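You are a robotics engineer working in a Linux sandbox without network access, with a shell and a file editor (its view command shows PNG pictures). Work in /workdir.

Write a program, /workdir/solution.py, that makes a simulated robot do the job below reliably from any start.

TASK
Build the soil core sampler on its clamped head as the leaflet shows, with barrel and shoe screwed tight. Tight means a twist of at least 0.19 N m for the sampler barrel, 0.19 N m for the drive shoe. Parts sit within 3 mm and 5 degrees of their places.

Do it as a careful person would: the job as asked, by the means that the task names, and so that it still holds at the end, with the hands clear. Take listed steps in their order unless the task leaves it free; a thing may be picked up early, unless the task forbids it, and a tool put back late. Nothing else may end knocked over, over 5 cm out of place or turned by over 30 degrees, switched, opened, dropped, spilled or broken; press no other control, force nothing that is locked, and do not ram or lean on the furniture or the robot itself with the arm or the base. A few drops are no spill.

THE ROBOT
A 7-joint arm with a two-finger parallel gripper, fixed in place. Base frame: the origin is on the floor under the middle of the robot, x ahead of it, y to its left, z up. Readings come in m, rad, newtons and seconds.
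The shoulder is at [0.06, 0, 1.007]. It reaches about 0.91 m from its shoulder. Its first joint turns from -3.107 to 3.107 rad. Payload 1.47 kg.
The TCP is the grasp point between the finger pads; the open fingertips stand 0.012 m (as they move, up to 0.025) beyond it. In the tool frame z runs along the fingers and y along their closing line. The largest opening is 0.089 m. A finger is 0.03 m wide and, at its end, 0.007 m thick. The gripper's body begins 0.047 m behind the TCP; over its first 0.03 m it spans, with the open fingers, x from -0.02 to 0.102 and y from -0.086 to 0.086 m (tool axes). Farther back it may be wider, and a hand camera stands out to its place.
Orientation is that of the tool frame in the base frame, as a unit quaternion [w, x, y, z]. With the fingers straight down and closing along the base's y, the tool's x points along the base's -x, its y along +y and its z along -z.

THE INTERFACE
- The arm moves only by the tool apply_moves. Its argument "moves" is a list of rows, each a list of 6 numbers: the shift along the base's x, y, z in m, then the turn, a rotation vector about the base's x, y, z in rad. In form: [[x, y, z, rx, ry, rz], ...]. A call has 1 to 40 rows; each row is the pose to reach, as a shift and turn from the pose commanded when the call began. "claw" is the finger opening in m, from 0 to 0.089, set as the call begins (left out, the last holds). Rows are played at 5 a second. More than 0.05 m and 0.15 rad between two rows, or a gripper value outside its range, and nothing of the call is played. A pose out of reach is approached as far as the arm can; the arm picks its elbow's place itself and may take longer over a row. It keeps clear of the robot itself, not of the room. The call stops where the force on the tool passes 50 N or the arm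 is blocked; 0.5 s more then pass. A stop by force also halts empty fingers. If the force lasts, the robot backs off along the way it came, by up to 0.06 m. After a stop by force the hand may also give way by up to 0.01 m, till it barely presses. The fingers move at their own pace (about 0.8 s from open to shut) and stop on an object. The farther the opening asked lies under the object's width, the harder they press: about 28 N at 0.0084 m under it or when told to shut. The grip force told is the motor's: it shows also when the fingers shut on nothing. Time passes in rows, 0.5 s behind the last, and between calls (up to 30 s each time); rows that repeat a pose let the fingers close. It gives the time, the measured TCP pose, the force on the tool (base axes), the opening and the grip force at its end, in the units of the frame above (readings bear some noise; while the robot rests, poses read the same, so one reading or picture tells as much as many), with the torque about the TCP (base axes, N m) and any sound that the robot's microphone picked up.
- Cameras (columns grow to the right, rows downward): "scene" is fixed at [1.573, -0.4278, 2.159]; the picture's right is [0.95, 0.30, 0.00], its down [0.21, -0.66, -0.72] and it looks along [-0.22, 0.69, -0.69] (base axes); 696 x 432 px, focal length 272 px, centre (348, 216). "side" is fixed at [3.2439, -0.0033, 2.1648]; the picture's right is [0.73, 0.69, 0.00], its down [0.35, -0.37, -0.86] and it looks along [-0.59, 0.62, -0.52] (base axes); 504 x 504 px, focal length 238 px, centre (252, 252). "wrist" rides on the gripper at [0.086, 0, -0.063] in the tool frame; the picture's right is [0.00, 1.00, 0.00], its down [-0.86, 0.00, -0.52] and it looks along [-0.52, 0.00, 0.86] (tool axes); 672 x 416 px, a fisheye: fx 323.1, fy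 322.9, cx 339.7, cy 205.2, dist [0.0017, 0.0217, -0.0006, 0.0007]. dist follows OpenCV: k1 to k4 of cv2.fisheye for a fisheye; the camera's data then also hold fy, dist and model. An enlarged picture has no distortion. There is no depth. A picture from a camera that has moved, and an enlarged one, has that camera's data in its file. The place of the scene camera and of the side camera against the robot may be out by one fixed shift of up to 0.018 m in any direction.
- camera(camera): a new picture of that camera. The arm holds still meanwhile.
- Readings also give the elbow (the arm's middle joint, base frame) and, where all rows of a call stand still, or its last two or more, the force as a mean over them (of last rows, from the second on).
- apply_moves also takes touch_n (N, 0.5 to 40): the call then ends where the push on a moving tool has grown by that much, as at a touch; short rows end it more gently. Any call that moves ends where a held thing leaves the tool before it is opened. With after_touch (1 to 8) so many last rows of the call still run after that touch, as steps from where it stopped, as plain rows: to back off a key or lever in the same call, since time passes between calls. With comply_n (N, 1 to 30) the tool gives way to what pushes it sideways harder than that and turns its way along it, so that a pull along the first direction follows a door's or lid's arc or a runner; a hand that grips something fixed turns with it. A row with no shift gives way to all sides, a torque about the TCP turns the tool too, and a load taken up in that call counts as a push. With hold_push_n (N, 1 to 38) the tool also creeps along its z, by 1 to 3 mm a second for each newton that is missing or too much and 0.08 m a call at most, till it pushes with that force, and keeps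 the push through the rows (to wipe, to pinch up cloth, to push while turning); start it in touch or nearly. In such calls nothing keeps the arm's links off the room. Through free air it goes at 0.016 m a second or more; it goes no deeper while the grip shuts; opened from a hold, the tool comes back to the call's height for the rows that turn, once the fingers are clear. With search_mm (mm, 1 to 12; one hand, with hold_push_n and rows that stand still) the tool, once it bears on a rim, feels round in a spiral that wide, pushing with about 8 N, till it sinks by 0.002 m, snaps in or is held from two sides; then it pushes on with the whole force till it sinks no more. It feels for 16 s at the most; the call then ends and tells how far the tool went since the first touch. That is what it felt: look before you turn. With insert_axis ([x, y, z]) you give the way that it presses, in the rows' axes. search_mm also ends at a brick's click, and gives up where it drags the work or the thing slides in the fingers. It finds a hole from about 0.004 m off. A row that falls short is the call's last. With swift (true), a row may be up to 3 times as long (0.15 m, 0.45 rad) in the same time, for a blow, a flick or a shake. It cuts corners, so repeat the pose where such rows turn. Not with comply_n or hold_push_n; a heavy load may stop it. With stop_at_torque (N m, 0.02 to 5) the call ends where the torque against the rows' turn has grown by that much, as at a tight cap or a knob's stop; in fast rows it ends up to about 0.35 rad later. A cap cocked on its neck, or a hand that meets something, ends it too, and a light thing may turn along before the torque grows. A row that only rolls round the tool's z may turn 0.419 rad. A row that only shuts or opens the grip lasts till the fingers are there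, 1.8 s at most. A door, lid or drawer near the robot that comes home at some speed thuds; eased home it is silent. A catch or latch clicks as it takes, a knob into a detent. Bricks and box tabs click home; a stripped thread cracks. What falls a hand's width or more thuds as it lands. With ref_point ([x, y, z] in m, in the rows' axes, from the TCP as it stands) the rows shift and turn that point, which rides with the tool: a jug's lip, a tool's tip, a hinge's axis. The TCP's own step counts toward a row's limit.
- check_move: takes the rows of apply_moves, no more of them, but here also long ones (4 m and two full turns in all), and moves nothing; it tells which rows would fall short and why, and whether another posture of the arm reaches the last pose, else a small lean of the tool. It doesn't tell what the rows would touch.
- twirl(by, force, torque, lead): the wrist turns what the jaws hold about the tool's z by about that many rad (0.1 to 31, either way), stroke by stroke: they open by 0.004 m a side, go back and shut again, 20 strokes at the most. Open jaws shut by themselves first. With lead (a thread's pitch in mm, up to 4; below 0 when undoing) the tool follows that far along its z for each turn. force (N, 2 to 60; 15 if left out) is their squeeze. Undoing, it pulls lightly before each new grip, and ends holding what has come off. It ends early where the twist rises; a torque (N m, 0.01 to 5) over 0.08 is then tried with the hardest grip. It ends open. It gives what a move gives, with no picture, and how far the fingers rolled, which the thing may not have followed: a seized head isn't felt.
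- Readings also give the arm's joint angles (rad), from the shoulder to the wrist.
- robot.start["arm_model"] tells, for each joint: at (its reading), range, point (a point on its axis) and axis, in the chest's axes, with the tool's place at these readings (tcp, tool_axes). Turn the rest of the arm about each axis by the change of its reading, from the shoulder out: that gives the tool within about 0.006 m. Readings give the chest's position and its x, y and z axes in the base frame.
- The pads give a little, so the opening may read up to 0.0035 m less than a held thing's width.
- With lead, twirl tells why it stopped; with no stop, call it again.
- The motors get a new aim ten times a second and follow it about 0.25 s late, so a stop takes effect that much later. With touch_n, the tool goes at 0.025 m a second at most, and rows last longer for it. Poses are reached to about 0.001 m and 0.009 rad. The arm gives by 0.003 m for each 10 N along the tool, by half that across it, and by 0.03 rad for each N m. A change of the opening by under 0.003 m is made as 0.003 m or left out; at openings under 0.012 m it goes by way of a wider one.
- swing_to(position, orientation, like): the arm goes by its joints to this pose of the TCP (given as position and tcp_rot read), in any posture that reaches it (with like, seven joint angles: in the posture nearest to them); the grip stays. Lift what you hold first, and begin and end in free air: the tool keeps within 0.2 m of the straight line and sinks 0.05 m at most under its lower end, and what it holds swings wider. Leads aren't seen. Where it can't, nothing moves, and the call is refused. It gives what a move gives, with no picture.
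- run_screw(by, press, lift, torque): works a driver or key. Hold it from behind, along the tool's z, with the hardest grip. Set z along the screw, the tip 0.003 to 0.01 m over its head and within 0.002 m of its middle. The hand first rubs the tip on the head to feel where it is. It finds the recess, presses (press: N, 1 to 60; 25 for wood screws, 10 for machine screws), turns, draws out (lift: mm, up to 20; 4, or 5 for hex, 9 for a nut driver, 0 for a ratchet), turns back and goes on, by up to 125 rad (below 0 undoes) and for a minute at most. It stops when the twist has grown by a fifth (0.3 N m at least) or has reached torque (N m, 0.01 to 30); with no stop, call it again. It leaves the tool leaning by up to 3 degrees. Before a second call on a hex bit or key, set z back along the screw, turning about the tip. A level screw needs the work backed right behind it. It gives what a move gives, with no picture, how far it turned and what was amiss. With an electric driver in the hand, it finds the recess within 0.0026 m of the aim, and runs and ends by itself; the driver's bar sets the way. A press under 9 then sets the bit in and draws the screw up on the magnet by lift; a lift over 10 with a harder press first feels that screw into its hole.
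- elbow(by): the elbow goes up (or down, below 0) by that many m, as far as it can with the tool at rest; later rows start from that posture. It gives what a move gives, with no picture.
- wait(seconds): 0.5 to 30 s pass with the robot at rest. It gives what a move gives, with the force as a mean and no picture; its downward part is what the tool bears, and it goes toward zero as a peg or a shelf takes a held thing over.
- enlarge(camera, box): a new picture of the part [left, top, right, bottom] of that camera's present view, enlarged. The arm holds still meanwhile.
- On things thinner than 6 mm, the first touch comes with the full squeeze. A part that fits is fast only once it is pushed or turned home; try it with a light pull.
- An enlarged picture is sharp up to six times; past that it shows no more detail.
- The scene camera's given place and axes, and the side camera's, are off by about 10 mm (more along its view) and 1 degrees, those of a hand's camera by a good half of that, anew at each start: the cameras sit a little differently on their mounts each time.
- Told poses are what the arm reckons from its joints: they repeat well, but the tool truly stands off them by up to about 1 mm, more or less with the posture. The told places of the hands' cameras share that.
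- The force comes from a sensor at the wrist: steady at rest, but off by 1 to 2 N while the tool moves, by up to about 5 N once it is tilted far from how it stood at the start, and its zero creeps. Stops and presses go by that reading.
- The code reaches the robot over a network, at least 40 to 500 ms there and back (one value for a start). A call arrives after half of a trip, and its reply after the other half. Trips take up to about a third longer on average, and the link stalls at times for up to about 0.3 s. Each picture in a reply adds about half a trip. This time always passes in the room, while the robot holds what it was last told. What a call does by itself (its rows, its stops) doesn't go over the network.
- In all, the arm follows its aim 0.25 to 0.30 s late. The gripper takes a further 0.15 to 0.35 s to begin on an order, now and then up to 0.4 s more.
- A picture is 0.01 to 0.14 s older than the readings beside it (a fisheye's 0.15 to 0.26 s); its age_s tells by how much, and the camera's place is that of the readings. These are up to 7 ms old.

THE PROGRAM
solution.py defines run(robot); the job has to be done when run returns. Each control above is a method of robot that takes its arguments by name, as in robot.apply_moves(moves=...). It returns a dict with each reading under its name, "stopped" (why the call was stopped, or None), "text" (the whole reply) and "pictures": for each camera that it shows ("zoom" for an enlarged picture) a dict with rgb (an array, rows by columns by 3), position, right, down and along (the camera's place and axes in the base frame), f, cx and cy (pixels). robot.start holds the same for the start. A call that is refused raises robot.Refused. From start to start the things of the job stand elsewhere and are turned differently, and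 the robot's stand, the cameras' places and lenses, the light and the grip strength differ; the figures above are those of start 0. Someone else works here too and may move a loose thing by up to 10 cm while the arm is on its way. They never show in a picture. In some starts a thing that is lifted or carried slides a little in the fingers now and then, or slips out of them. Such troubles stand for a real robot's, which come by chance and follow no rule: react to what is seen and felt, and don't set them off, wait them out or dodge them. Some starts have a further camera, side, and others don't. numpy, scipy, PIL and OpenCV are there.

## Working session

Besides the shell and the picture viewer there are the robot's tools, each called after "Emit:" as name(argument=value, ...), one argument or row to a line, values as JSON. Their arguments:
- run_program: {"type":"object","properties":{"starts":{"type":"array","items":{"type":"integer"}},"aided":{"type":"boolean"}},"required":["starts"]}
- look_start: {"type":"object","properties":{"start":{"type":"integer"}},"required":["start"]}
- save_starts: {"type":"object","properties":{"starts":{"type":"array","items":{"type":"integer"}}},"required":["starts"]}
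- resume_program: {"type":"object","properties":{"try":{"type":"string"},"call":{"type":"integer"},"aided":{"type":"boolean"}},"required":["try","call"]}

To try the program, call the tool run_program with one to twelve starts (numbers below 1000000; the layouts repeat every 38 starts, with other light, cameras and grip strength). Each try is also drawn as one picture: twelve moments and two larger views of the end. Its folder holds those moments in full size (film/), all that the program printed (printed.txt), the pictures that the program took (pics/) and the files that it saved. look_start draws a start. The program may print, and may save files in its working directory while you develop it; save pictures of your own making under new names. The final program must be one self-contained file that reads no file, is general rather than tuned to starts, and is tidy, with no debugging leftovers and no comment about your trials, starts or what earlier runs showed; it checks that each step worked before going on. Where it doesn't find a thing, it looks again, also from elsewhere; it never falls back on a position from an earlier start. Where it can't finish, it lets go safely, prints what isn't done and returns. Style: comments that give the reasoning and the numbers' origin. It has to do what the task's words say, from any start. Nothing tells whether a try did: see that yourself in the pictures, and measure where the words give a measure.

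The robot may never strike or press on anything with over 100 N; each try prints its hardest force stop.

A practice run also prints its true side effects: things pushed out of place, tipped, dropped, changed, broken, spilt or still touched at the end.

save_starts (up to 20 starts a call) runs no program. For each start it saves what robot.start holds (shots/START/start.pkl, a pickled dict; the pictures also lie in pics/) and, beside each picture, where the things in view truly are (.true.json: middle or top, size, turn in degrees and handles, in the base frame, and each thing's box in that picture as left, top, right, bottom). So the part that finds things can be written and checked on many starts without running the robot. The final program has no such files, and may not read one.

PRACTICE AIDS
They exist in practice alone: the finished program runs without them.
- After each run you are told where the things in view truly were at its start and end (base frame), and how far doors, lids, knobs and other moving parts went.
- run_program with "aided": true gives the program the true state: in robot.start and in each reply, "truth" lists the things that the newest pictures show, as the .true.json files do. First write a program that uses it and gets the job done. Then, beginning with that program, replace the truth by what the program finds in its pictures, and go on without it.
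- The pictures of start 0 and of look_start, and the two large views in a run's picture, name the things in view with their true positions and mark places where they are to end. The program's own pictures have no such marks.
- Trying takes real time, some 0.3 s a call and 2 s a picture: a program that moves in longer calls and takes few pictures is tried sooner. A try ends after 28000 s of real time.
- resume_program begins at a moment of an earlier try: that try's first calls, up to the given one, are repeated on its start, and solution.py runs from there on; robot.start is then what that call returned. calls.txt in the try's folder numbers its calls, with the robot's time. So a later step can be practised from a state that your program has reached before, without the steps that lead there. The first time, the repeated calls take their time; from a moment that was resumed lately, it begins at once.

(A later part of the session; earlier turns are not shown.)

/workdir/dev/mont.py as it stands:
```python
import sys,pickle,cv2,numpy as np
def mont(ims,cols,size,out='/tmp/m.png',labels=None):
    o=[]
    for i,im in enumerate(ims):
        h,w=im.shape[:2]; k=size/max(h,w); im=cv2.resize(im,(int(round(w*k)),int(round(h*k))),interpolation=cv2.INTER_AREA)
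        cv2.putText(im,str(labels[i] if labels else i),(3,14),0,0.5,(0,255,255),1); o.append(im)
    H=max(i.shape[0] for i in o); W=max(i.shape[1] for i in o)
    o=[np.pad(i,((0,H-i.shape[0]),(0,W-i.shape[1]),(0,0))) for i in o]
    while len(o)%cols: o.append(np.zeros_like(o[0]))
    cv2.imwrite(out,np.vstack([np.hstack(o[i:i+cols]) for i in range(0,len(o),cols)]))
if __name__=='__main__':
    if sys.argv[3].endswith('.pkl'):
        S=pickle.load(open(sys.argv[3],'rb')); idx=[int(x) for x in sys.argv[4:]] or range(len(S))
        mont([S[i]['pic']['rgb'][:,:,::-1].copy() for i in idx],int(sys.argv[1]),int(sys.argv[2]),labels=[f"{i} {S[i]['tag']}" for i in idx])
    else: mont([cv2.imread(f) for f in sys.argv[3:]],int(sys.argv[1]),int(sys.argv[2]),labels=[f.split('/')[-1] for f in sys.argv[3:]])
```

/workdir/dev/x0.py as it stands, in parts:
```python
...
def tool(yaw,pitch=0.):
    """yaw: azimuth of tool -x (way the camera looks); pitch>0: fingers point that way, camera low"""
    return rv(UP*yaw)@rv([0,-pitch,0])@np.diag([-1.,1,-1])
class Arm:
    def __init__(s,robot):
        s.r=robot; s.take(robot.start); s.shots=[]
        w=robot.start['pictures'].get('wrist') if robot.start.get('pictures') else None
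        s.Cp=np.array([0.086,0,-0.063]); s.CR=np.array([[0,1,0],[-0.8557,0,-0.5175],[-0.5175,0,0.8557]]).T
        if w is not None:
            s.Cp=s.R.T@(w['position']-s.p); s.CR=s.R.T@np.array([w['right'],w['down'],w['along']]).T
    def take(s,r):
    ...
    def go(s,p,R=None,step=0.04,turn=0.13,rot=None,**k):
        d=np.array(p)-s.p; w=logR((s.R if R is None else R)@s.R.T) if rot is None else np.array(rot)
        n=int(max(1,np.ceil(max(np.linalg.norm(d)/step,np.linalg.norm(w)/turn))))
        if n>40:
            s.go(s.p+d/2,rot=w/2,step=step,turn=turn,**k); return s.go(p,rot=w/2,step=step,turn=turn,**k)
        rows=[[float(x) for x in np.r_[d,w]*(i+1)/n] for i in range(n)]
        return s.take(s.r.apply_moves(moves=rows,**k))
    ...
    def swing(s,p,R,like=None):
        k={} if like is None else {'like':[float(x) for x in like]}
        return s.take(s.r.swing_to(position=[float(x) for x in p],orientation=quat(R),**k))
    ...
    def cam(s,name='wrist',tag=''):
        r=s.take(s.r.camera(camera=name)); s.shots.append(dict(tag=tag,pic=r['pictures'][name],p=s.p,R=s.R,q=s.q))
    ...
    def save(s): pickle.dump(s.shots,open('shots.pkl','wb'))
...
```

View /tmp/m.png

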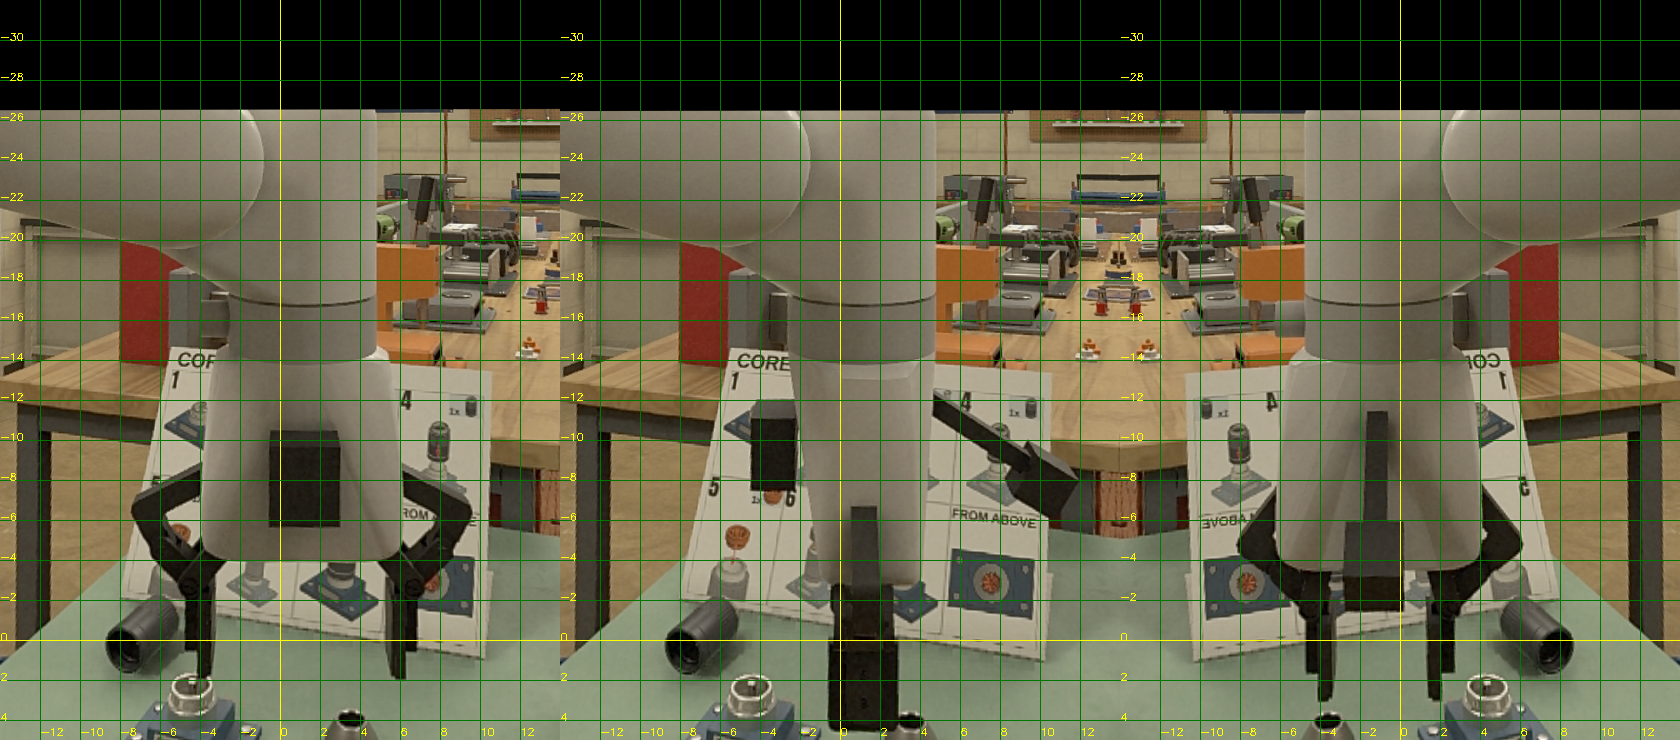

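```bash
cd /workdir
cat dev/x0.py > solution.py; cat >> solution.py <<'E'
def run(robot):
    a=Arm(robot); T={}
    for i,(az,r) in enumerate([(0.48,0.50),(0.15,0.52),(0.80,0.50)]):
        P=np.array([0.06+r*np.cos(az),r*np.sin(az),1.14]); R=tool(az-np.pi,-0.543)
        if i==0: a.swing(P,R,like=[az,-0.2,0,2,0,0.8,0])
        else: a.go(P,R,step=0.048)
        for box in ([130,0,546,416],):
            r=robot.enlarge(camera='wrist',box=box); a.shots.append(dict(tag='z',pic=r['pictures']['zoom'],p=a.p,R=a.R,q=a.q,truth=r['truth']))
        if i==0:
            a.cam(tag='raw')
            r=robot.enlarge(camera='wrist',box=[0,0,672,416]); a.shots.append(dict(tag='wide',pic=r['pictures']['zoom'],p=a.p,R=a.R,q=a.q,truth=r['truth']))
    a.save()
E
```

```text
(no output)
```

Emit:
run_program(
  starts=[38,40,42,43,47,52,53,56,61,66,67,71],
  aided=true,
)

```text
start 38: the program ran to its end; ended at 9 s after 8 calls; force stops 0; side effects: none; picture: runs/013_start38/film.png
truly, at the start (base frame, m): ejector piston middle [0.547, 0.386, 0.752], turned 26.0 degrees; core liner middle [0.55, 0.27, 0.78], turned 27.0 degrees; core catcher middle [0.733, 0.19, 0.748], turned 134.0 degrees; sampler barrel middle [0.747, 0.333, 0.763], turned 19.0 degrees; drive shoe middle [0.695, 0.104, 0.759], turned 132.0 degrees
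truly, at the end (base frame, m): ejector piston middle [0.547, 0.386, 0.752], turned 26.0 degrees; core liner middle [0.55, 0.27, 0.78], turned 27.0 degrees; core catcher middle [0.733, 0.19, 0.748], turned 134.0 degrees; sampler barrel middle [0.747, 0.333, 0.763], turned 19.0 degrees; drive shoe middle [0.695, 0.104, 0.759], turned 132.0 degrees

start 40: the program ran to its end; ended at 12 s after 8 calls; force stops 0; side effects: none; picture: runs/013_start40/film.png
truly, at the start (base frame, m): ejector piston middle [0.423, 0.356, 0.752], turned -44.0 degrees; core liner middle [0.385, 0.432, 0.78], turned 88.0 degrees; core catcher middle [0.524, 0.367, 0.748], turned -74.0 degrees; sampler barrel middle [0.672, 0.214, 0.763], turned -159.0 degrees; drive shoe middle [0.401, 0.233, 0.759], turned 174.0 degrees; thumb nut middle [0.835, -0.015, 0.805], turned -45.0 degrees; idler middle [0.764, 0.085, 0.751], turned -37.0 degrees; gearbox cover middle [0.895, -0.074, 0.799], turned -45.0 degrees; stripped gear middle [0.885, -0.065, 0.778], turned -37.0 degrees
truly, at the end (base frame, m): ejector piston middle [0.423, 0.356, 0.752], turned -44.0 degrees; core liner middle [0.385, 0.432, 0.78], turned 88.0 degrees; core catcher middle [0.524, 0.367, 0.748], turned -74.0 degrees; sampler barrel middle [0.672, 0.214, 0.763], turned -159.0 degrees; drive shoe middle [0.401, 0.233, 0.759], turned 174.0 degrees

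start 42: the program ran to its end; ended at 8 s after 8 calls; force stops 0; side effects: none; picture: runs/013_start42/film.png
truly, at the start (base frame, m): ejector piston middle [0.676, 0.371, 0.752], turned -39.0 degrees; core liner middle [0.704, 0.258, 0.78], turned -13.0 degrees; core catcher middle [0.533, 0.246, 0.748], turned -27.0 degrees; sampler barrel middle [0.804, 0.185, 0.763], turned 65.0 degrees; drive shoe middle [0.743, 0.083, 0.759], turned 135.0 degrees
truly, at the end (base frame, m): ejector piston middle [0.676, 0.371, 0.752], turned -39.0 degrees; core liner middle [0.704, 0.258, 0.78], turned -13.0 degrees; core catcher middle [0.533, 0.246, 0.748], turned -27.0 degrees; sampler barrel middle [0.804, 0.185, 0.763], turned 65.0 degrees; drive shoe middle [0.743, 0.083, 0.759], turned 135.0 degrees

start 43: the program ran to its end; ended at 9 s after 8 calls; force stops 0; side effects: none; picture: runs/013_start43/film.png
truly, at the start (base frame, m): ejector piston middle [0.5, 0.243, 0.752], turned -176.0 degrees; core liner middle [0.301, 0.412, 0.78], turned 89.0 degrees; core catcher middle [0.523, 0.378, 0.748], turned -117.0 degrees; sampler barrel middle [0.603, 0.103, 0.763], turned 110.0 degrees; drive shoe middle [0.591, 0.438, 0.759], turned -53.0 degrees
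truly, at the end (base frame, m): ejector piston middle [0.5, 0.243, 0.752], turned -176.0 degrees; core liner middle [0.301, 0.412, 0.78], turned 89.0 degrees; core catcher middle [0.523, 0.378, 0.748], turned -117.0 degrees; sampler barrel middle [0.603, 0.103, 0.763], turned 110.0 degrees; drive shoe middle [0.591, 0.438, 0.759], turned -53.0 degrees

start 47: the program ran to its end; ended at 9 s after 8 calls; force stops 0; side effects: none; picture: runs/013_start47/film.png
truly, at the start (base frame, m): ejector piston middle [0.532, 0.119, 0.752], turned -142.0 degrees; core liner middle [0.599, 0.145, 0.78], turned -13.0 degrees; core catcher middle [0.523, 0.227, 0.748], turned 110.0 degrees; sampler barrel middle [0.696, 0.111, 0.763], turned -95.0 degrees; drive shoe middle [0.667, 0.313, 0.759], turned 132.0 degrees
truly, at the end (base frame, m): ejector piston middle [0.532, 0.119, 0.752], turned -142.0 degrees; core liner middle [0.599, 0.145, 0.78], turned -13.0 degrees; core catcher middle [0.523, 0.227, 0.748], turned 110.0 degrees; sampler barrel middle [0.696, 0.111, 0.763], turned -95.0 degrees; drive shoe middle [0.667, 0.313, 0.759], turned 132.0 degrees

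start 52: the program ran to its end; ended at 10 s after 8 calls; force stops 0; side effects: none; picture: runs/013_start52/film.png
truly, at the start (base frame, m): ejector piston middle [0.546, 0.33, 0.752], turned -129.0 degrees; core liner middle [0.637, 0.284, 0.78], turned -21.0 degrees; core catcher middle [0.688, 0.113, 0.748], turned -104.0 degrees; sampler barrel middle [0.614, 0.064, 0.763], turned -128.0 degrees; drive shoe middle [0.694, 0.215, 0.759], turned -59.0 degrees; leaflet middle [0.799, 0.35, 0.873], turned -49.0 degrees
truly, at the end (base frame, m): ejector piston middle [0.546, 0.33, 0.752], turned -129.0 degrees; core liner middle [0.637, 0.284, 0.78], turned -21.0 degrees; core catcher middle [0.688, 0.113, 0.748], turned -104.0 degrees; sampler barrel middle [0.614, 0.064, 0.763], turned -128.0 degrees; drive shoe middle [0.694, 0.215, 0.759], turned -59.0 degrees

start 53: the program ran to its end; ended at 9 s after 8 calls; force stops 0; side effects: none; picture: runs/013_start53/film.png
truly, at the start (base frame, m): ejector piston middle [0.444, 0.266, 0.752], turned -145.0 degrees; core liner middle [0.363, 0.306, 0.78], turned -164.0 degrees; core catcher middle [0.493, 0.396, 0.748], turned -27.0 degrees; sampler barrel middle [0.691, 0.287, 0.763], turned 100.0 degrees; drive shoe middle [0.779, 0.234, 0.759], turned -121.0 degrees
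truly, at the end (base frame, m): ejector piston middle [0.444, 0.266, 0.752], turned -145.0 degrees; core liner middle [0.363, 0.306, 0.78], turned -164.0 degrees; core catcher middle [0.493, 0.396, 0.748], turned -27.0 degrees; sampler barrel middle [0.691, 0.287, 0.763], turned 100.0 degrees; drive shoe middle [0.779, 0.234, 0.759], turned -121.0 degrees

start 56: the program ran to its end; ended at 10 s after 8 calls; force stops 0; side effects: none; picture: runs/013_start56/film.png
truly, at the start (base frame, m): ejector piston middle [0.569, 0.437, 0.752], turned -142.0 degrees; core liner middle [0.442, 0.367, 0.78], turned 36.0 degrees; core catcher middle [0.729, 0.349, 0.748], turned -73.0 degrees; sampler barrel middle [0.755, 0.088, 0.763], turned -141.0 degrees; drive shoe middle [0.713, 0.255, 0.759], turned -102.0 degrees
truly, at the end (base frame, m): ejector piston middle [0.569, 0.437, 0.752], turned -142.0 degrees; core liner middle [0.442, 0.367, 0.78], turned 36.0 degrees; core catcher middle [0.729, 0.349, 0.748], turned -73.0 degrees; sampler barrel middle [0.755, 0.088, 0.763], turned -141.0 degrees; drive shoe middle [0.713, 0.255, 0.759], turned -102.0 degrees

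start 61: the program ran to its end; ended at 11 s after 8 calls; force stops 0; side effects: none; picture: runs/013_start61/film.png
truly, at the start (base frame, m): ejector piston middle [0.401, 0.219, 0.752], turned -67.0 degrees; core liner middle [0.592, 0.166, 0.78], turned 79.0 degrees; core catcher middle [0.666, 0.191, 0.748], turned 101.0 degrees; sampler barrel middle [0.681, -0.059, 0.763], turned 104.0 degrees; drive shoe middle [0.464, 0.242, 0.759], turned -124.0 degrees
truly, at the end (base frame, m): ejector piston middle [0.401, 0.219, 0.752], turned -67.0 degrees; core liner middle [0.592, 0.166, 0.78], turned 79.0 degrees; core catcher middle [0.666, 0.191, 0.748], turned 101.0 degrees; sampler barrel middle [0.681, -0.059, 0.763], turned 104.0 degrees; drive shoe middle [0.464, 0.242, 0.759], turned -124.0 degrees

start 66: the program ran to its end; ended at 9 s after 8 calls; force stops 0; side effects: none; picture: runs/013_start66/film.png
truly, at the start (base frame, m): ejector piston middle [0.529, 0.467, 0.752], turned 179.0 degrees; core liner middle [0.488, 0.533, 0.78], turned -44.0 degrees; core catcher middle [0.578, 0.254, 0.748], turned 34.0 degrees; sampler barrel middle [0.399, 0.413, 0.763], turned -179.0 degrees; drive shoe middle [0.608, 0.444, 0.759], turned -10.0 degrees; idler middle [0.799, 0.12, 0.751], turned -37.0 degrees
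truly, at the end (base frame, m): ejector piston middle [0.529, 0.467, 0.752], turned 179.0 degrees; core liner middle [0.488, 0.533, 0.78], turned -44.0 degrees; core catcher middle [0.578, 0.254, 0.748], turned 34.0 degrees; sampler barrel middle [0.399, 0.413, 0.763], turned -179.0 degrees; drive shoe middle [0.608, 0.444, 0.759], turned -10.0 degrees

start 67: the program ran to its end; ended at 8 s after 8 calls; force stops 0; side effects: none; picture: runs/013_start67/film.png
truly, at the start (base frame, m): ejector piston middle [0.485, 0.272, 0.752], turned -100.0 degrees; core liner middle [0.52, 0.473, 0.78], turned 141.0 degrees; core catcher middle [0.607, 0.383, 0.748], turned -153.0 degrees; sampler barrel middle [0.57, 0.12, 0.763], turned -70.0 degrees; drive shoe middle [0.72, 0.19, 0.759], turned 145.0 degrees; idler middle [0.6, -0.03, 0.751], turned -83.0 degrees; thumb nut middle [0.58, -0.151, 0.805], turned -90.0 degrees
truly, at the end (base frame, m): ejector piston middle [0.485, 0.272, 0.752], turned -100.0 degrees; core liner middle [0.52, 0.473, 0.78], turned 141.0 degrees; core catcher middle [0.607, 0.383, 0.748], turned -153.0 degrees; sampler barrel middle [0.57, 0.12, 0.763], turned -70.0 degrees; drive shoe middle [0.72, 0.19, 0.759], turned 145.0 degrees

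start 71: the program ran to its end; ended at 10 s after 8 calls; force stops 0; side effects: none; picture: runs/013_start71/film.png
truly, at the start (base frame, m): ejector piston middle [0.681, 0.287, 0.752], turned -110.0 degrees; core liner middle [0.51, 0.404, 0.78], turned -68.0 degrees; core catcher middle [0.595, 0.419, 0.748], turned -81.0 degrees; sampler barrel middle [0.801, 0.167, 0.763], turned -81.0 degrees; drive shoe middle [0.577, 0.332, 0.759], turned -167.0 degrees
truly, at the end (base frame, m): ejector piston middle [0.681, 0.287, 0.752], turned -110.0 degrees; core liner middle [0.51, 0.404, 0.78], turned -68.0 degrees; core catcher middle [0.595, 0.419, 0.748], turned -81.0 degrees; sampler barrel middle [0.801, 0.167, 0.763], turned -81.0 degrees; drive shoe middle [0.577, 0.332, 0.759], turned -167.0 degrees
```

```bash
cd /workdir; python3 - <<'E'
import sys,glob,pickle; sys.path.insert(0,'dev')
from mont import *
F=sorted(glob.glob('runs/013_*/shots.pkl')); S=[pickle.load(open(f,'rb')) for f in F]
print([ (s['pic']['f'],s['pic']['cx'],s['pic']['cy'],s['pic']['rgb'].shape) for s in S[0]])
mont([s[0]['pic']['rgb'][:,:,::-1].copy() for s in S],4,420,labels=[f[9:16] for f in F])
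E
```

```text
[(377.7, 339.6, 329.7, (672, 672, 3)), (323.1, 339.7, 205.2, (416, 672, 3)), (156.7, 335.8, 335.8, (672, 672, 3)), (377.7, 339.6, 329.7, (672, 672, 3)), (377.7, 339.6, 329.7, (672, 672, 3))]
```

View /tmp/m.png

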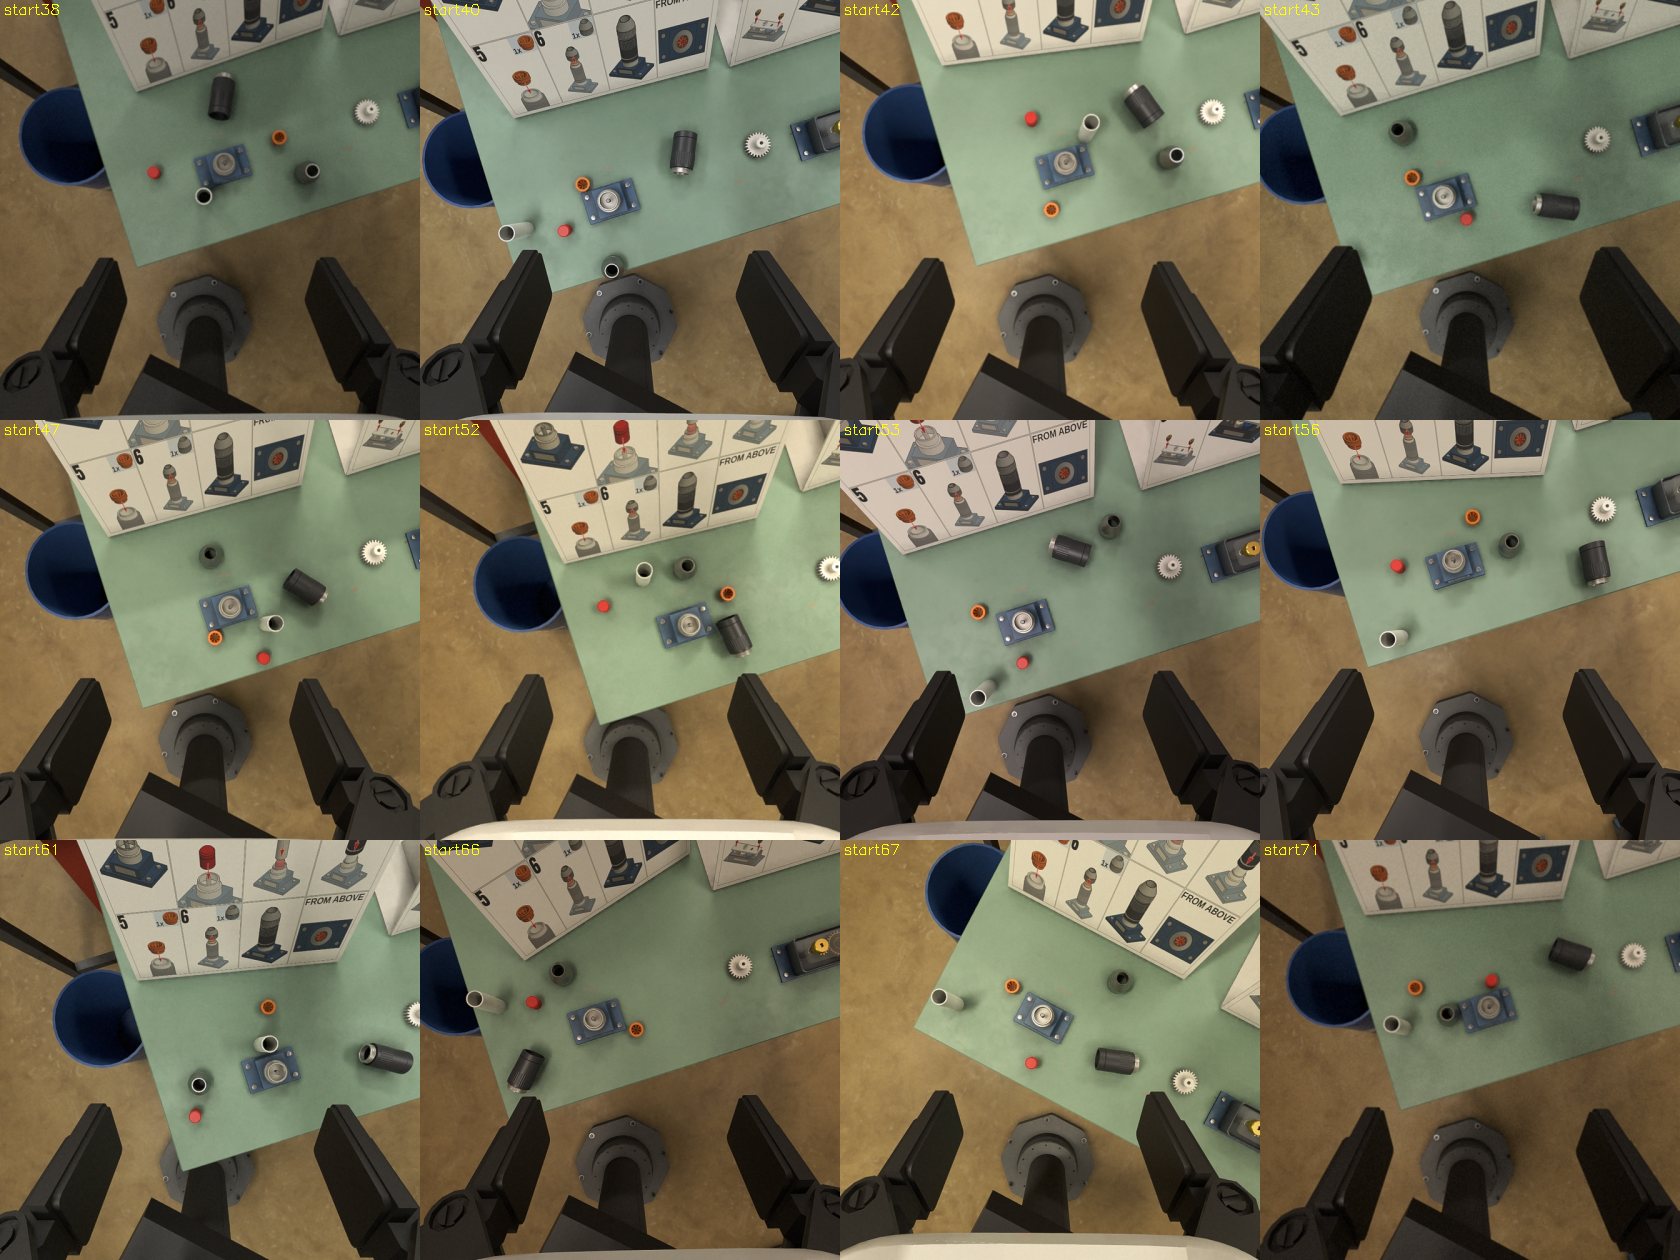

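```bash
cd /workdir; mkdir -p src; cat > src/a_head.py <<'E'
"""Build the soil core sampler on its clamped head, in the leaflet's order."""
import cv2
import numpy as np
from scipy.optimize import least_squares
from scipy.spatial.transform import Rotation

MM = 0.001
UP = np.array([0.0, 0.0, 1.0])
TABLE = 0.740


def unit(v):
    return v / np.linalg.norm(v)


def turn(rotvec):
    return Rotation.from_rotvec(rotvec).as_matrix()


def rotvec_of(matrix):
    return Rotation.from_matrix(matrix).as_rotvec()


def level(azimuth):
    """The level unit vector at this azimuth."""
    return np.array([np.cos(azimuth), np.sin(azimuth), 0.0])


def azimuth_of(v):
    return np.arctan2(v[1], v[0])


def angle_between(a, b):
    return np.arctan2(np.linalg.norm(np.cross(a, b)), a @ b)


def across(axis):
    """Two unit vectors square to the axis and to each other."""
    u = unit(np.cross(axis, UP if abs(axis[2]) < 0.7 else level(0.0)))
    return u, np.cross(axis, u)


def grid(*spans):
    """All combinations of the values in the spans, one per row."""
    return np.stack(np.meshgrid(*spans, indexing="ij"), -1).reshape(-1, len(spans))


def span(half, step):
    """Values from -half to half, zero among them."""
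    n = int(np.ceil(half / step - 1e-9))
    return np.arange(-n, n + 1) * step


E
cat > src/b_shape.py <<'E'
class Pose:
    """Where a turned part is: its middle, and its axis from foot to top."""

    def __init__(self, middle, axis=UP):
        self.middle = np.array(middle, float)
        self.axis = unit(np.array(axis, float))

    def at(self, height):
        return self.middle + height * self.axis

    def moved(self, shift, rotvec=(0.0, 0.0, 0.0)):
        return Pose(self.middle + shift, turn(rotvec) @ self.axis)

    def into(self, p, R):
        """This pose in the axes of the frame (p, R)."""
        return Pose(R.T @ (self.middle - p), R.T @ self.axis)

    def out_of(self, p, R):
        return Pose(p + R @ self.middle, R @ self.axis)


class Shape:
    """A turned part, given by its cross-section.

    The outline runs up the outside and down the inside as (radius, height) in
    mm. A corner that shows as a sharp ring in a picture has a third entry, the
    weight of that ring in a fit.
    """

    CELL = 0.2 * MM

    def __init__(self, outline):
        corners = np.array([c[:2] for c in outline], float) * MM
        self.radius, self.height = corners.max(0)
        self.half = self.height / 2
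        self.corners = corners - [0.0, self.half]
        self.rings = [(*self.corners[i], c[2]) for i, c in enumerate(outline) if len(c) > 2]
        # The solid, drawn 0.4 mm lean so that a line of sight may graze it.
        solid = np.zeros((int(self.height / self.CELL) + 3, int(self.radius / self.CELL) + 3), np.uint8)
        cv2.fillPoly(solid, [np.round(corners / self.CELL + [0, 1]).astype(np.int32)], 1)
        self.solid = cv2.erode(solid, np.ones((5, 5), np.uint8)).astype(bool)

    def blocks(self, pose, points, eye):
        """Which of the points this part hides from the eye."""
        rays = eye - points
        rays /= np.linalg.norm(rays, axis=1)[:, None]
        nearest = np.einsum("ij,ij->i", pose.middle - points, rays)
        reach = np.hypot(self.radius, self.half)
        steps = np.maximum(nearest[:, None] + span(reach, 0.9 * MM), 0.5 * MM)
        local = (points - pose.middle)[:, None] + steps[..., None] * rays[:, None]
        z = local @ pose.axis
        r = np.sqrt(np.maximum((local ** 2).sum(-1) - z ** 2, 0.0))
        row = np.clip((z + self.half) / self.CELL + 1.5, 0, self.solid.shape[0] - 1).astype(int)
        col = np.minimum(r / self.CELL + 0.5, self.solid.shape[1] - 1).astype(int)
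        return self.solid[row, col].any(1)

    def edges(self, pose, eye, spacing=2 * MM):
        """Points, tangents and weights along the rings and flanks seen from the eye."""
        sight = eye - pose.middle
        high = sight @ pose.axis
        side = sight - high * pose.axis + 1e-6 * across(pose.axis)[0]
        u = unit(side)
        v = np.cross(pose.axis, u)
        points, tangents, weights = [], [], []
        for r, z, weight in self.rings:
            t = np.linspace(0, 2 * np.pi, max(16, int(2 * np.pi * r / spacing)), endpoint=False)[:, None]
            points.append(pose.at(z) + r * (np.cos(t) * u + np.sin(t) * v))
            tangents.append(np.cos(t) * v - np.sin(t) * u)
            weights.append(np.full(len(t), weight))
        for (r0, z0), (r1, z1) in zip(self.corners, self.corners[1:]):
            if z1 - z0 < 4 * MM or min(r0, r1) < 3 * MM:
                continue
            # A flank lies where the wall's normal is square to the line of sight.
            cos = (r0 + (r1 - r0) / (z1 - z0) * (high - z0)) / np.linalg.norm(side)
            if abs(cos) < 0.95:
                t = np.linspace(0.1, 0.9, max(3, int((z1 - z0) / spacing)))[:, None]
                for sin in np.sqrt(1 - cos ** 2) * np.array([1, -1]):
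                    out = cos * u + sin * v
                    run = (r1 - r0) * out + (z1 - z0) * pose.axis
                    points.append(pose.at(z0) + r0 * out + t * run)
                    tangents.append(np.tile(unit(run), (len(t), 1)))
                    weights.append(np.ones(len(t)))
        points, tangents, weights = (np.concatenate(x) for x in (points, tangents, weights))
        seen = ~self.blocks(pose, points, eye)
        return points[seen], tangents[seen], weights[seen]


E
cat > src/c_view.py <<'E'
class View:
    """An enlarged picture (a pinhole view) with the camera's corrected pose."""

    def __init__(self, picture, mount=np.zeros(6)):
        self.rgb = np.asarray(picture["rgb"], np.float32)
        self.f = picture["f"]
        self.centre = np.array([picture["cx"], picture["cy"]])
        self.told_eye = np.array(picture["position"], float)
        axes = np.array([picture["right"], picture["down"], picture["along"]], float).T
        self.told_axes = Rotation.from_matrix(axes).as_matrix()
        self.covers = []  # tests for what stands between the camera and a part
        self.slopes = {}
        self.set_mount(mount)

    def set_mount(self, mount):
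        """Apply the mount's error: a shift and a turn in the camera's own axes."""
        self.eye = self.told_eye + self.told_axes @ mount[:3]
        self.axes = self.told_axes @ turn(mount[3:])

    def project(self, points):
        local = (points - self.eye) @ self.axes
        return self.centre + self.f * local[..., :2] / np.maximum(local[..., 2:], 1e-3)

    def onto(self, pixels, height):
        """Where the pixels' lines of sight meet the level plane at this height."""
        flat = (np.asarray(pixels, float) - self.centre) / self.f
        rays = np.concatenate([flat, np.ones_like(flat[..., :1])], -1) @ self.axes.T
        return self.eye + rays * (height - self.eye[2]) / np.minimum(rays[..., 2:], -1e-3)

    def inside(self, pixels, border=3):
        size = np.array(self.rgb.shape[1::-1])
        return ((pixels >= border) & (pixels < size - border)).all(-1)

    def pixel_size(self, point):
        return ((point - self.eye) @ self.axes[:, 2]) / self.f

    @staticmethod
    def sample(image, pixels):
        flat = pixels.reshape(-1, pixels.shape[-2], 2).astype(np.float32)
        values = cv2.remap(image, flat, None, cv2.INTER_LINEAR)
        return values.reshape(pixels.shape[:-1] + image.shape[2:])

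    def edge_at(self, pixels, normals, blur):
        """The squared colour step across the normals, and how edge-like it is (0 to 1)."""
        if blur not in self.slopes:
            # The root evens out the contrast of black and of bright parts.
            image = cv2.GaussianBlur(np.sqrt((self.rgb + 4) / 255), (0, 0), blur)
            dx, dy = (cv2.Sobel(image, cv2.CV_32F, *d) * (blur / 8) for d in ((1, 0), (0, 1)))
            tensor = np.dstack([(dx * dx).sum(2), (dx * dy).sum(2), (dy * dy).sum(2)])
            grain = np.median(tensor[::4, ::4, 0] + tensor[::4, ::4, 2])
            self.slopes[blur] = tensor, 0.012 ** 2 + 2 * grain
        tensor, floor = self.slopes[blur]
        t = self.sample(tensor, pixels)
        nx, ny = normals[..., 0], normals[..., 1]
        step = np.maximum(t[..., 0] * nx * nx + 2 * t[..., 1] * nx * ny + t[..., 2] * ny * ny, 0.0)
        along = np.maximum(t[..., 0] + t[..., 2] - step, 0.0)
        return step, step / (step + 6 * along + floor)

    def outline(self, shape, pose, spacing=2 * MM):
        """The part's edges as they should show: points, pixels, normals and weights."""
        points, tangents, weights = shape.edges(pose, self.eye, spacing)
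        pixels = self.project(points)
        keep = self.inside(pixels)
        for cover in self.covers:
            keep &= ~cover(points, self.eye)
        run = self.project(points + 0.1 * MM * tangents) - pixels
        normals = run[:, ::-1] * [1, -1] / (np.linalg.norm(run, axis=1)[:, None] + 1e-9)
        return points[keep], pixels[keep], normals[keep], weights[keep]

    def search(self, shape, poses, shifts, step):
        """The best of the poses, each tried with all shifts (step apart), and its score."""
        best = (0.0, poses[0])
        for pose in poses:
            blur = float(np.clip(np.round(0.6 * step / self.pixel_size(pose.middle)), 1, 8))
            points, _, normals, weights = self.outline(shape, pose, 3 * MM)
            if len(points) < 20:
                continue
            _, edgy = self.edge_at(self.project(points + shifts[:, None]), normals, blur)
            scores = edgy @ weights / weights.sum()
            if scores.max() > best[0]:
                best = (scores.max(), pose.moved(shifts[scores.argmax()]))
        return best[1], best[0]

    def match(self, pixels, normals, reach):
        """For each point, the offset (px) to the edge within reach and the trust in it."""
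        offsets = span(reach + 1, 0.5)
        step, edgy = self.edge_at(pixels[:, None] + offsets[:, None] * normals[:, None], normals[:, None], 1.0)
        step = np.sqrt(step)
        peak = (step[:, 1:-1] >= step[:, :-2]) & (step[:, 1:-1] > step[:, 2:])
        merit = peak * np.sqrt(step[:, 1:-1]) * edgy[:, 1:-1] * np.exp(-(offsets[1:-1] / reach) ** 2)
        rows, i = np.arange(len(pixels)), merit.argmax(1) + 1
        left, top, right = step[rows, i - 1], step[rows, i], step[rows, i + 1]
        between = np.clip(0.5 * (right - left) / (2 * top - left - right + 1e-9), -0.5, 0.5)
        return offsets[i] + 0.5 * between, edgy[rows, i] * (merit.max(1) > 0)

    def fit(self, shape, pose, free, reach=1.0 * MM):
        """Pull the pose onto the picture's edges.

        Each row of free is one way the part may move (a shift and a turn), as
        long as it is likely to have moved. Returns the pose and its support:
        the share of the outline that lies on an edge.
        """
        free, moved, support = np.array(free, float), np.zeros(len(free)), 0.0
        pixel = self.pixel_size(pose.middle)
        for share in (1.0, 1.0, 0.7, 0.5, 0.4, 0.3, 0.3):
            window = max(2.0, share * reach / pixel)
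            points, pixels, normals, weights = self.outline(shape, pose)
            if len(points) < 20:
                return pose, 0.0
            offsets, trust = self.match(pixels, normals, window)
            ways = free[:, None, :3] + np.cross(free[:, None, 3:], points - pose.middle)
            slope = ((self.project(points + 0.01 * ways) - pixels) * normals).sum(-1).T / 0.01
            change = np.zeros(len(free))
            for _ in range(4):
                miss = offsets - slope @ change
                # Neighbouring points err alike, so ten of them count as one.
                w = 0.1 * weights * trust / (1 + (miss / (0.35 * window)) ** 2)
                change = np.linalg.solve(slope.T * w @ slope + np.eye(len(free)), slope.T * w @ offsets - moved)
            moved += change
            pose = pose.moved(*np.split(change @ free, 2))
            near = np.abs(offsets - slope @ change) < max(1.2, 0.3 * MM / pixel)
            support = (weights * near * (trust > 0.4)).sum() / weights.sum()
        return pose, support


def ways(shifts=(), turns=()):
    """Rows for View.fit from shift vectors and turn vectors."""
    return [np.r_[s, 0, 0, 0] for s in shifts] + [np.r_[0, 0, 0, t] for t in turns]


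E
cat > dev/lib.py <<'E'
import glob,pickle,sys,json,time
sys.path.insert(0,'/workdir/dev')
from mont import mont
exec(compile(''.join(open(f).read() for f in sorted(glob.glob('/workdir/src/*.py'))),'all','exec'))
np.set_printoptions(precision=4,suppress=True,linewidth=200)
def draw(v,shape,pose,im=None,col=(0,255,255),sp=2*MM):
    if im is None: im=(255*(v.rgb[:,:,::-1]/255)**0.75).astype('u1').copy()
    for u in v.outline(shape,pose,sp)[1]: cv2.circle(im,(int(round(u[0]*8)),int(round(u[1]*8))),10,col,-1,cv2.LINE_AA,3)
    return im
E
cat > /tmp/prof.py <<'E'
exec(open('/workdir/dev/lib.py').read())
O=dict(
head=[(0,0),(23.3,0),(23.3,11.3,.5),(22.4,12.3,.5),(19.8,12.3),(19.8,23),(19.5,24,.5),(18.6,25,1),(16.7,25,1),(15.9,24.1,.5),(15.9,12),(4,12),(4,28.5,.7),(3.1,29.6,1),(0,29.6)],
piston=[(0,0),(12.3,0,1),(12.3,16.5,.5),(12.3,22,1),(10.4,24,1),(0,24)],
liner=[(13,0),(15,0,1),(15,79.5,1),(14.5,80,.5),(13.3,80,1),(12.8,79.4,.5)],
catcher=[(10,0),(12.3,0,1),(12.3,7),(15,7,1),(15,15,1),(14.2,15.7,1),(10.8,15.7,1),(10,14.8,.5)],
shoe=[(19,0),(23.4,0,1),(23.4,18,1),(13.5,38,1),(11.5,38,1),(10.8,37),(10.8,25),(19,12)],
barrel=[(19.7,0,.5),(23,0,1),(23,12,.5),(23,40),(23.4,40),(23.4,65),(23,69,.5),(22,70,1),(18.5,70),(18.5,79,.5),(17.6,80,1),(16,80,1),(15.5,79),(15.5,14),(19.7,13)])
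S=pickle.load(open('runs/005_start8/shots.pkl','rb')); cal=np.load('/tmp/cal0.npy')[:6]
P=dict(head=Pose([.4847,.2648,.77+.0148]),piston=Pose([.504,.152,.752]),liner=Pose([.272,.32,.78]),catcher=Pose([.316,.276,.7478]),shoe=Pose([.603,.186,.759]),barrel=Pose([.487,.419,.7634],level(np.radians(40))))
D=[[s['tag'],View(s['pic'],cal),P[s['tag']]] for s in S]
S=pickle.load(open('runs/011_start8/shots.pkl','rb'))
for i,n,z in [(0,'barrel',.828),(5,'barrel',.822),(1,'barrel',.828),(4,'barrel',.822),(20,'shoe',.877),(25,'shoe',.871),(13,'catcher',.863)]: D.append([n,View(S[i]['pic'],cal),Pose([.4845,.265,z])])
D.append(['shoe',View(S[14]['pic'],cal),P['shoe']]); D.append(['catcher',View(S[7]['pic'],cal),P['catcher']])
S=pickle.load(open('runs/006_start8/shots.pkl','rb')); D.append(['piston',View(S[0]['pic'],cal),P['piston']]); D.append(['liner',View(S[8]['pic'],cal),P['liner']]); D.append(['liner',View(S[15]['pic'],cal),Pose([.4847,.265,.822])])
ims=[];lab=[]
for n in O:
    o=[list(c) for c in O[n]]; DD=[d for d in D if d[0]==n]
    for it in range(5):
        sh=Shape(o); acc={}
        for d in DD:
            v=d[1]
            if it==0:
                ax=[d[2]] if abs(d[2].axis[2])>.5 else [d[2].moved(0,UP*a) for a in span(.15,.03)]
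                d[2],sc=v.search(sh,ax,grid(span(.004,.0005),span(.004,.0005),span(.002,.001)),.0005)
            p,sup=v.fit(sh,d[2],ways(np.eye(3)*.003,[UP*.03] if abs(d[2].axis[2])<.5 else []),0.7*MM); d[2]=p
            pts,px,nm,w=v.outline(sh,p,1*MM); off,tr=v.match(px,nm,0.6*MM/v.pixel_size(p.middle))
            z=(pts-p.middle)@p.axis; rad=pts-p.middle-z[:,None]*p.axis; r=np.linalg.norm(rad,axis=1)
            Jr=((v.project(pts+rad/r[:,None]*1e-4)-px)*nm).sum(1)*10; Jz=((v.project(pts+p.axis*1e-4)-px)*nm).sum(1)*10
            for k,c in enumerate(o):
                if len(c)>2:
                    m=(abs(r/MM-c[0])<.01)&(abs((z+sh.half)/MM-c[1])<.01)
                    acc.setdefault(k,[]).append(np.c_[Jr,Jz,off,tr,np.full(len(tr),v.pixel_size(p.middle)/MM)][m])
            if it==4: ims.append(draw(v,sh,p)); lab.append(f'{n} {sup:.2f}'); print('  ',n,p.middle,round(sup,2),end=';')
        rep=[]
        for k,A in acc.items():
            A=np.vstack(A); J=A[:,:2]*A[:,4:]; y=A[:,2]*A[:,4]; x=np.zeros(2)
            for _ in range(5):
                w=A[:,3]/(1+((y-J@x)/.15)**2); x=np.linalg.solve(J.T*w@J+np.eye(2)*2,J.T*w@y)
            o[k][0]+=x[0]
            if 0<o[k][1]<sh.height/MM-.01: o[k][1]+=x[1]
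            rep.append(f'({o[k][0]:.2f},{o[k][1]:.2f} dz{x[1]:+.2f} s{np.mean((abs(y-J@x)<.2)*(A[:,3]>.4)):.2f})')
    print('\n'+n,' '.join(rep))
pickle.dump((ims,lab),open('/tmp/ims.pkl','wb'))
k=[0,9,11,13,14,17,19,20,21,23,24,25,27,28,29,30,31,33,35,36]
mont([ims[i] for i in k],5,336,labels=[lab[i] for i in k])
E
time python3 /tmp/prof.py
```

```text
   head [0.4852 0.2649 0.7855] 0.93;   head [0.4848 0.2653 0.7848] 0.96;   head [0.4848 0.2651 0.7849] 0.92;   head [0.4846 0.2648 0.7843] 0.96;   head [0.4847 0.2649 0.7848] 0.96;   head [0.4843 0.2649 0.7847] 0.97;   head [0.4844 0.2648 0.7862] 0.86;   head [0.4845 0.2646 0.7818] 0.96;   head [0.4836 0.2641 0.7843] 0.96;   head [0.4849 0.2649 0.7846] 0.9;
head (23.34,11.88 dz-0.01 s0.94) (22.31,13.02 dz-0.01 s0.79) (19.43,23.92 dz-0.01 s0.66) (18.65,24.94 dz-0.01 s0.96) (16.72,24.93 dz-0.01 s0.97) (15.90,24.04 dz-0.01 s0.81) (4.13,28.52 dz-0.01 s0.77) (3.12,29.60 dz+0.05 s0.92)
   piston [0.501  0.1516 0.7591] 0.93;   piston [0.4976 0.1507 0.7559] 0.96;   piston [0.5055 0.1523 0.7609] 0.94;   piston [0.5017 0.1522 0.7595] 0.94;
piston (12.36,0.00 dz+0.03 s0.95) (12.65,17.05 dz+0.04 s0.75) (12.45,21.98 dz+0.00 s0.93) (10.44,24.00 dz+0.01 s0.92)
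   liner [0.2755 0.3212 0.7844] 0.47;   liner [0.273  0.3183 0.7828] 0.7;   liner [0.2762 0.3141 0.7836] 0.82;   liner [0.276  0.3214 0.7832] 0.48;   liner [0.4878 0.2667 0.8207] 0.52;
liner (15.11,0.00 dz+0.09 s0.48) (15.11,79.29 dz-0.11 s0.57) (14.75,80.00 dz+0.00 s0.29) (13.44,80.00 dz+0.05 s0.52) (12.85,79.71 dz+0.06 s0.31)
   catcher [0.3175 0.2774 0.753 ] 0.95;   catcher [0.3171 0.275  0.7559] 0.95;   catcher [0.3188 0.2691 0.7508] 0.86;   catcher [0.4886 0.2659 0.8708] 0.92;   catcher [0.3145 0.2778 0.755 ] 0.97;
catcher (12.27,0.00 dz+0.07 s0.71) (15.21,7.55 dz+0.01 s0.85) (15.07,14.88 dz+0.00 s0.92) (14.28,15.70 dz+0.03 s0.89) (10.99,15.70 dz+0.01 s0.97) (10.17,14.86 dz+0.00 s0.83)
   shoe [0.601  0.185  0.7649] 0.49;   shoe [0.6032 0.1836 0.7633] 0.5;   shoe [0.6004 0.1851 0.762 ] 0.51;   shoe [0.4866 0.2647 0.8836] 0.55;   shoe [0.4862 0.2635 0.8747] 0.4;   shoe [0.6033 0.1843 0.7624] 0.37;
shoe (23.73,0.00 dz-0.04 s0.29) (23.61,18.62 dz+0.09 s0.36) (13.19,38.00 dz-0.03 s0.48) (11.68,38.00 dz-0.07 s0.36)
   barrel [0.4846 0.419  0.7688] 0.61;   barrel [0.4881 0.4186 0.7721] 0.66;   barrel [0.4886 0.4145 0.7681] 0.65;   barrel [0.4826 0.2661 0.8291] 0.41;   barrel [0.4825 0.2646 0.8218] 0.47;   barrel [0.4868 0.2658 0.8266] 0.41;   barrel [0.4808 0.2645 0.8237] 0.38;
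barrel (20.09,0.00 dz+0.00 s0.36) (23.26,0.00 dz+0.03 s0.41) (23.26,12.16 dz+0.01 s0.30) (22.86,69.27 dz-0.01 s0.37) (22.06,69.97 dz-0.02 s0.35) (18.27,79.04 dz+0.01 s0.36) (17.44,80.00 dz-0.01 s0.33) (15.81,80.00 dz+0.05 s0.25)
real	0m11.712s
user	0m9.793s
sys	0m1.466s
```

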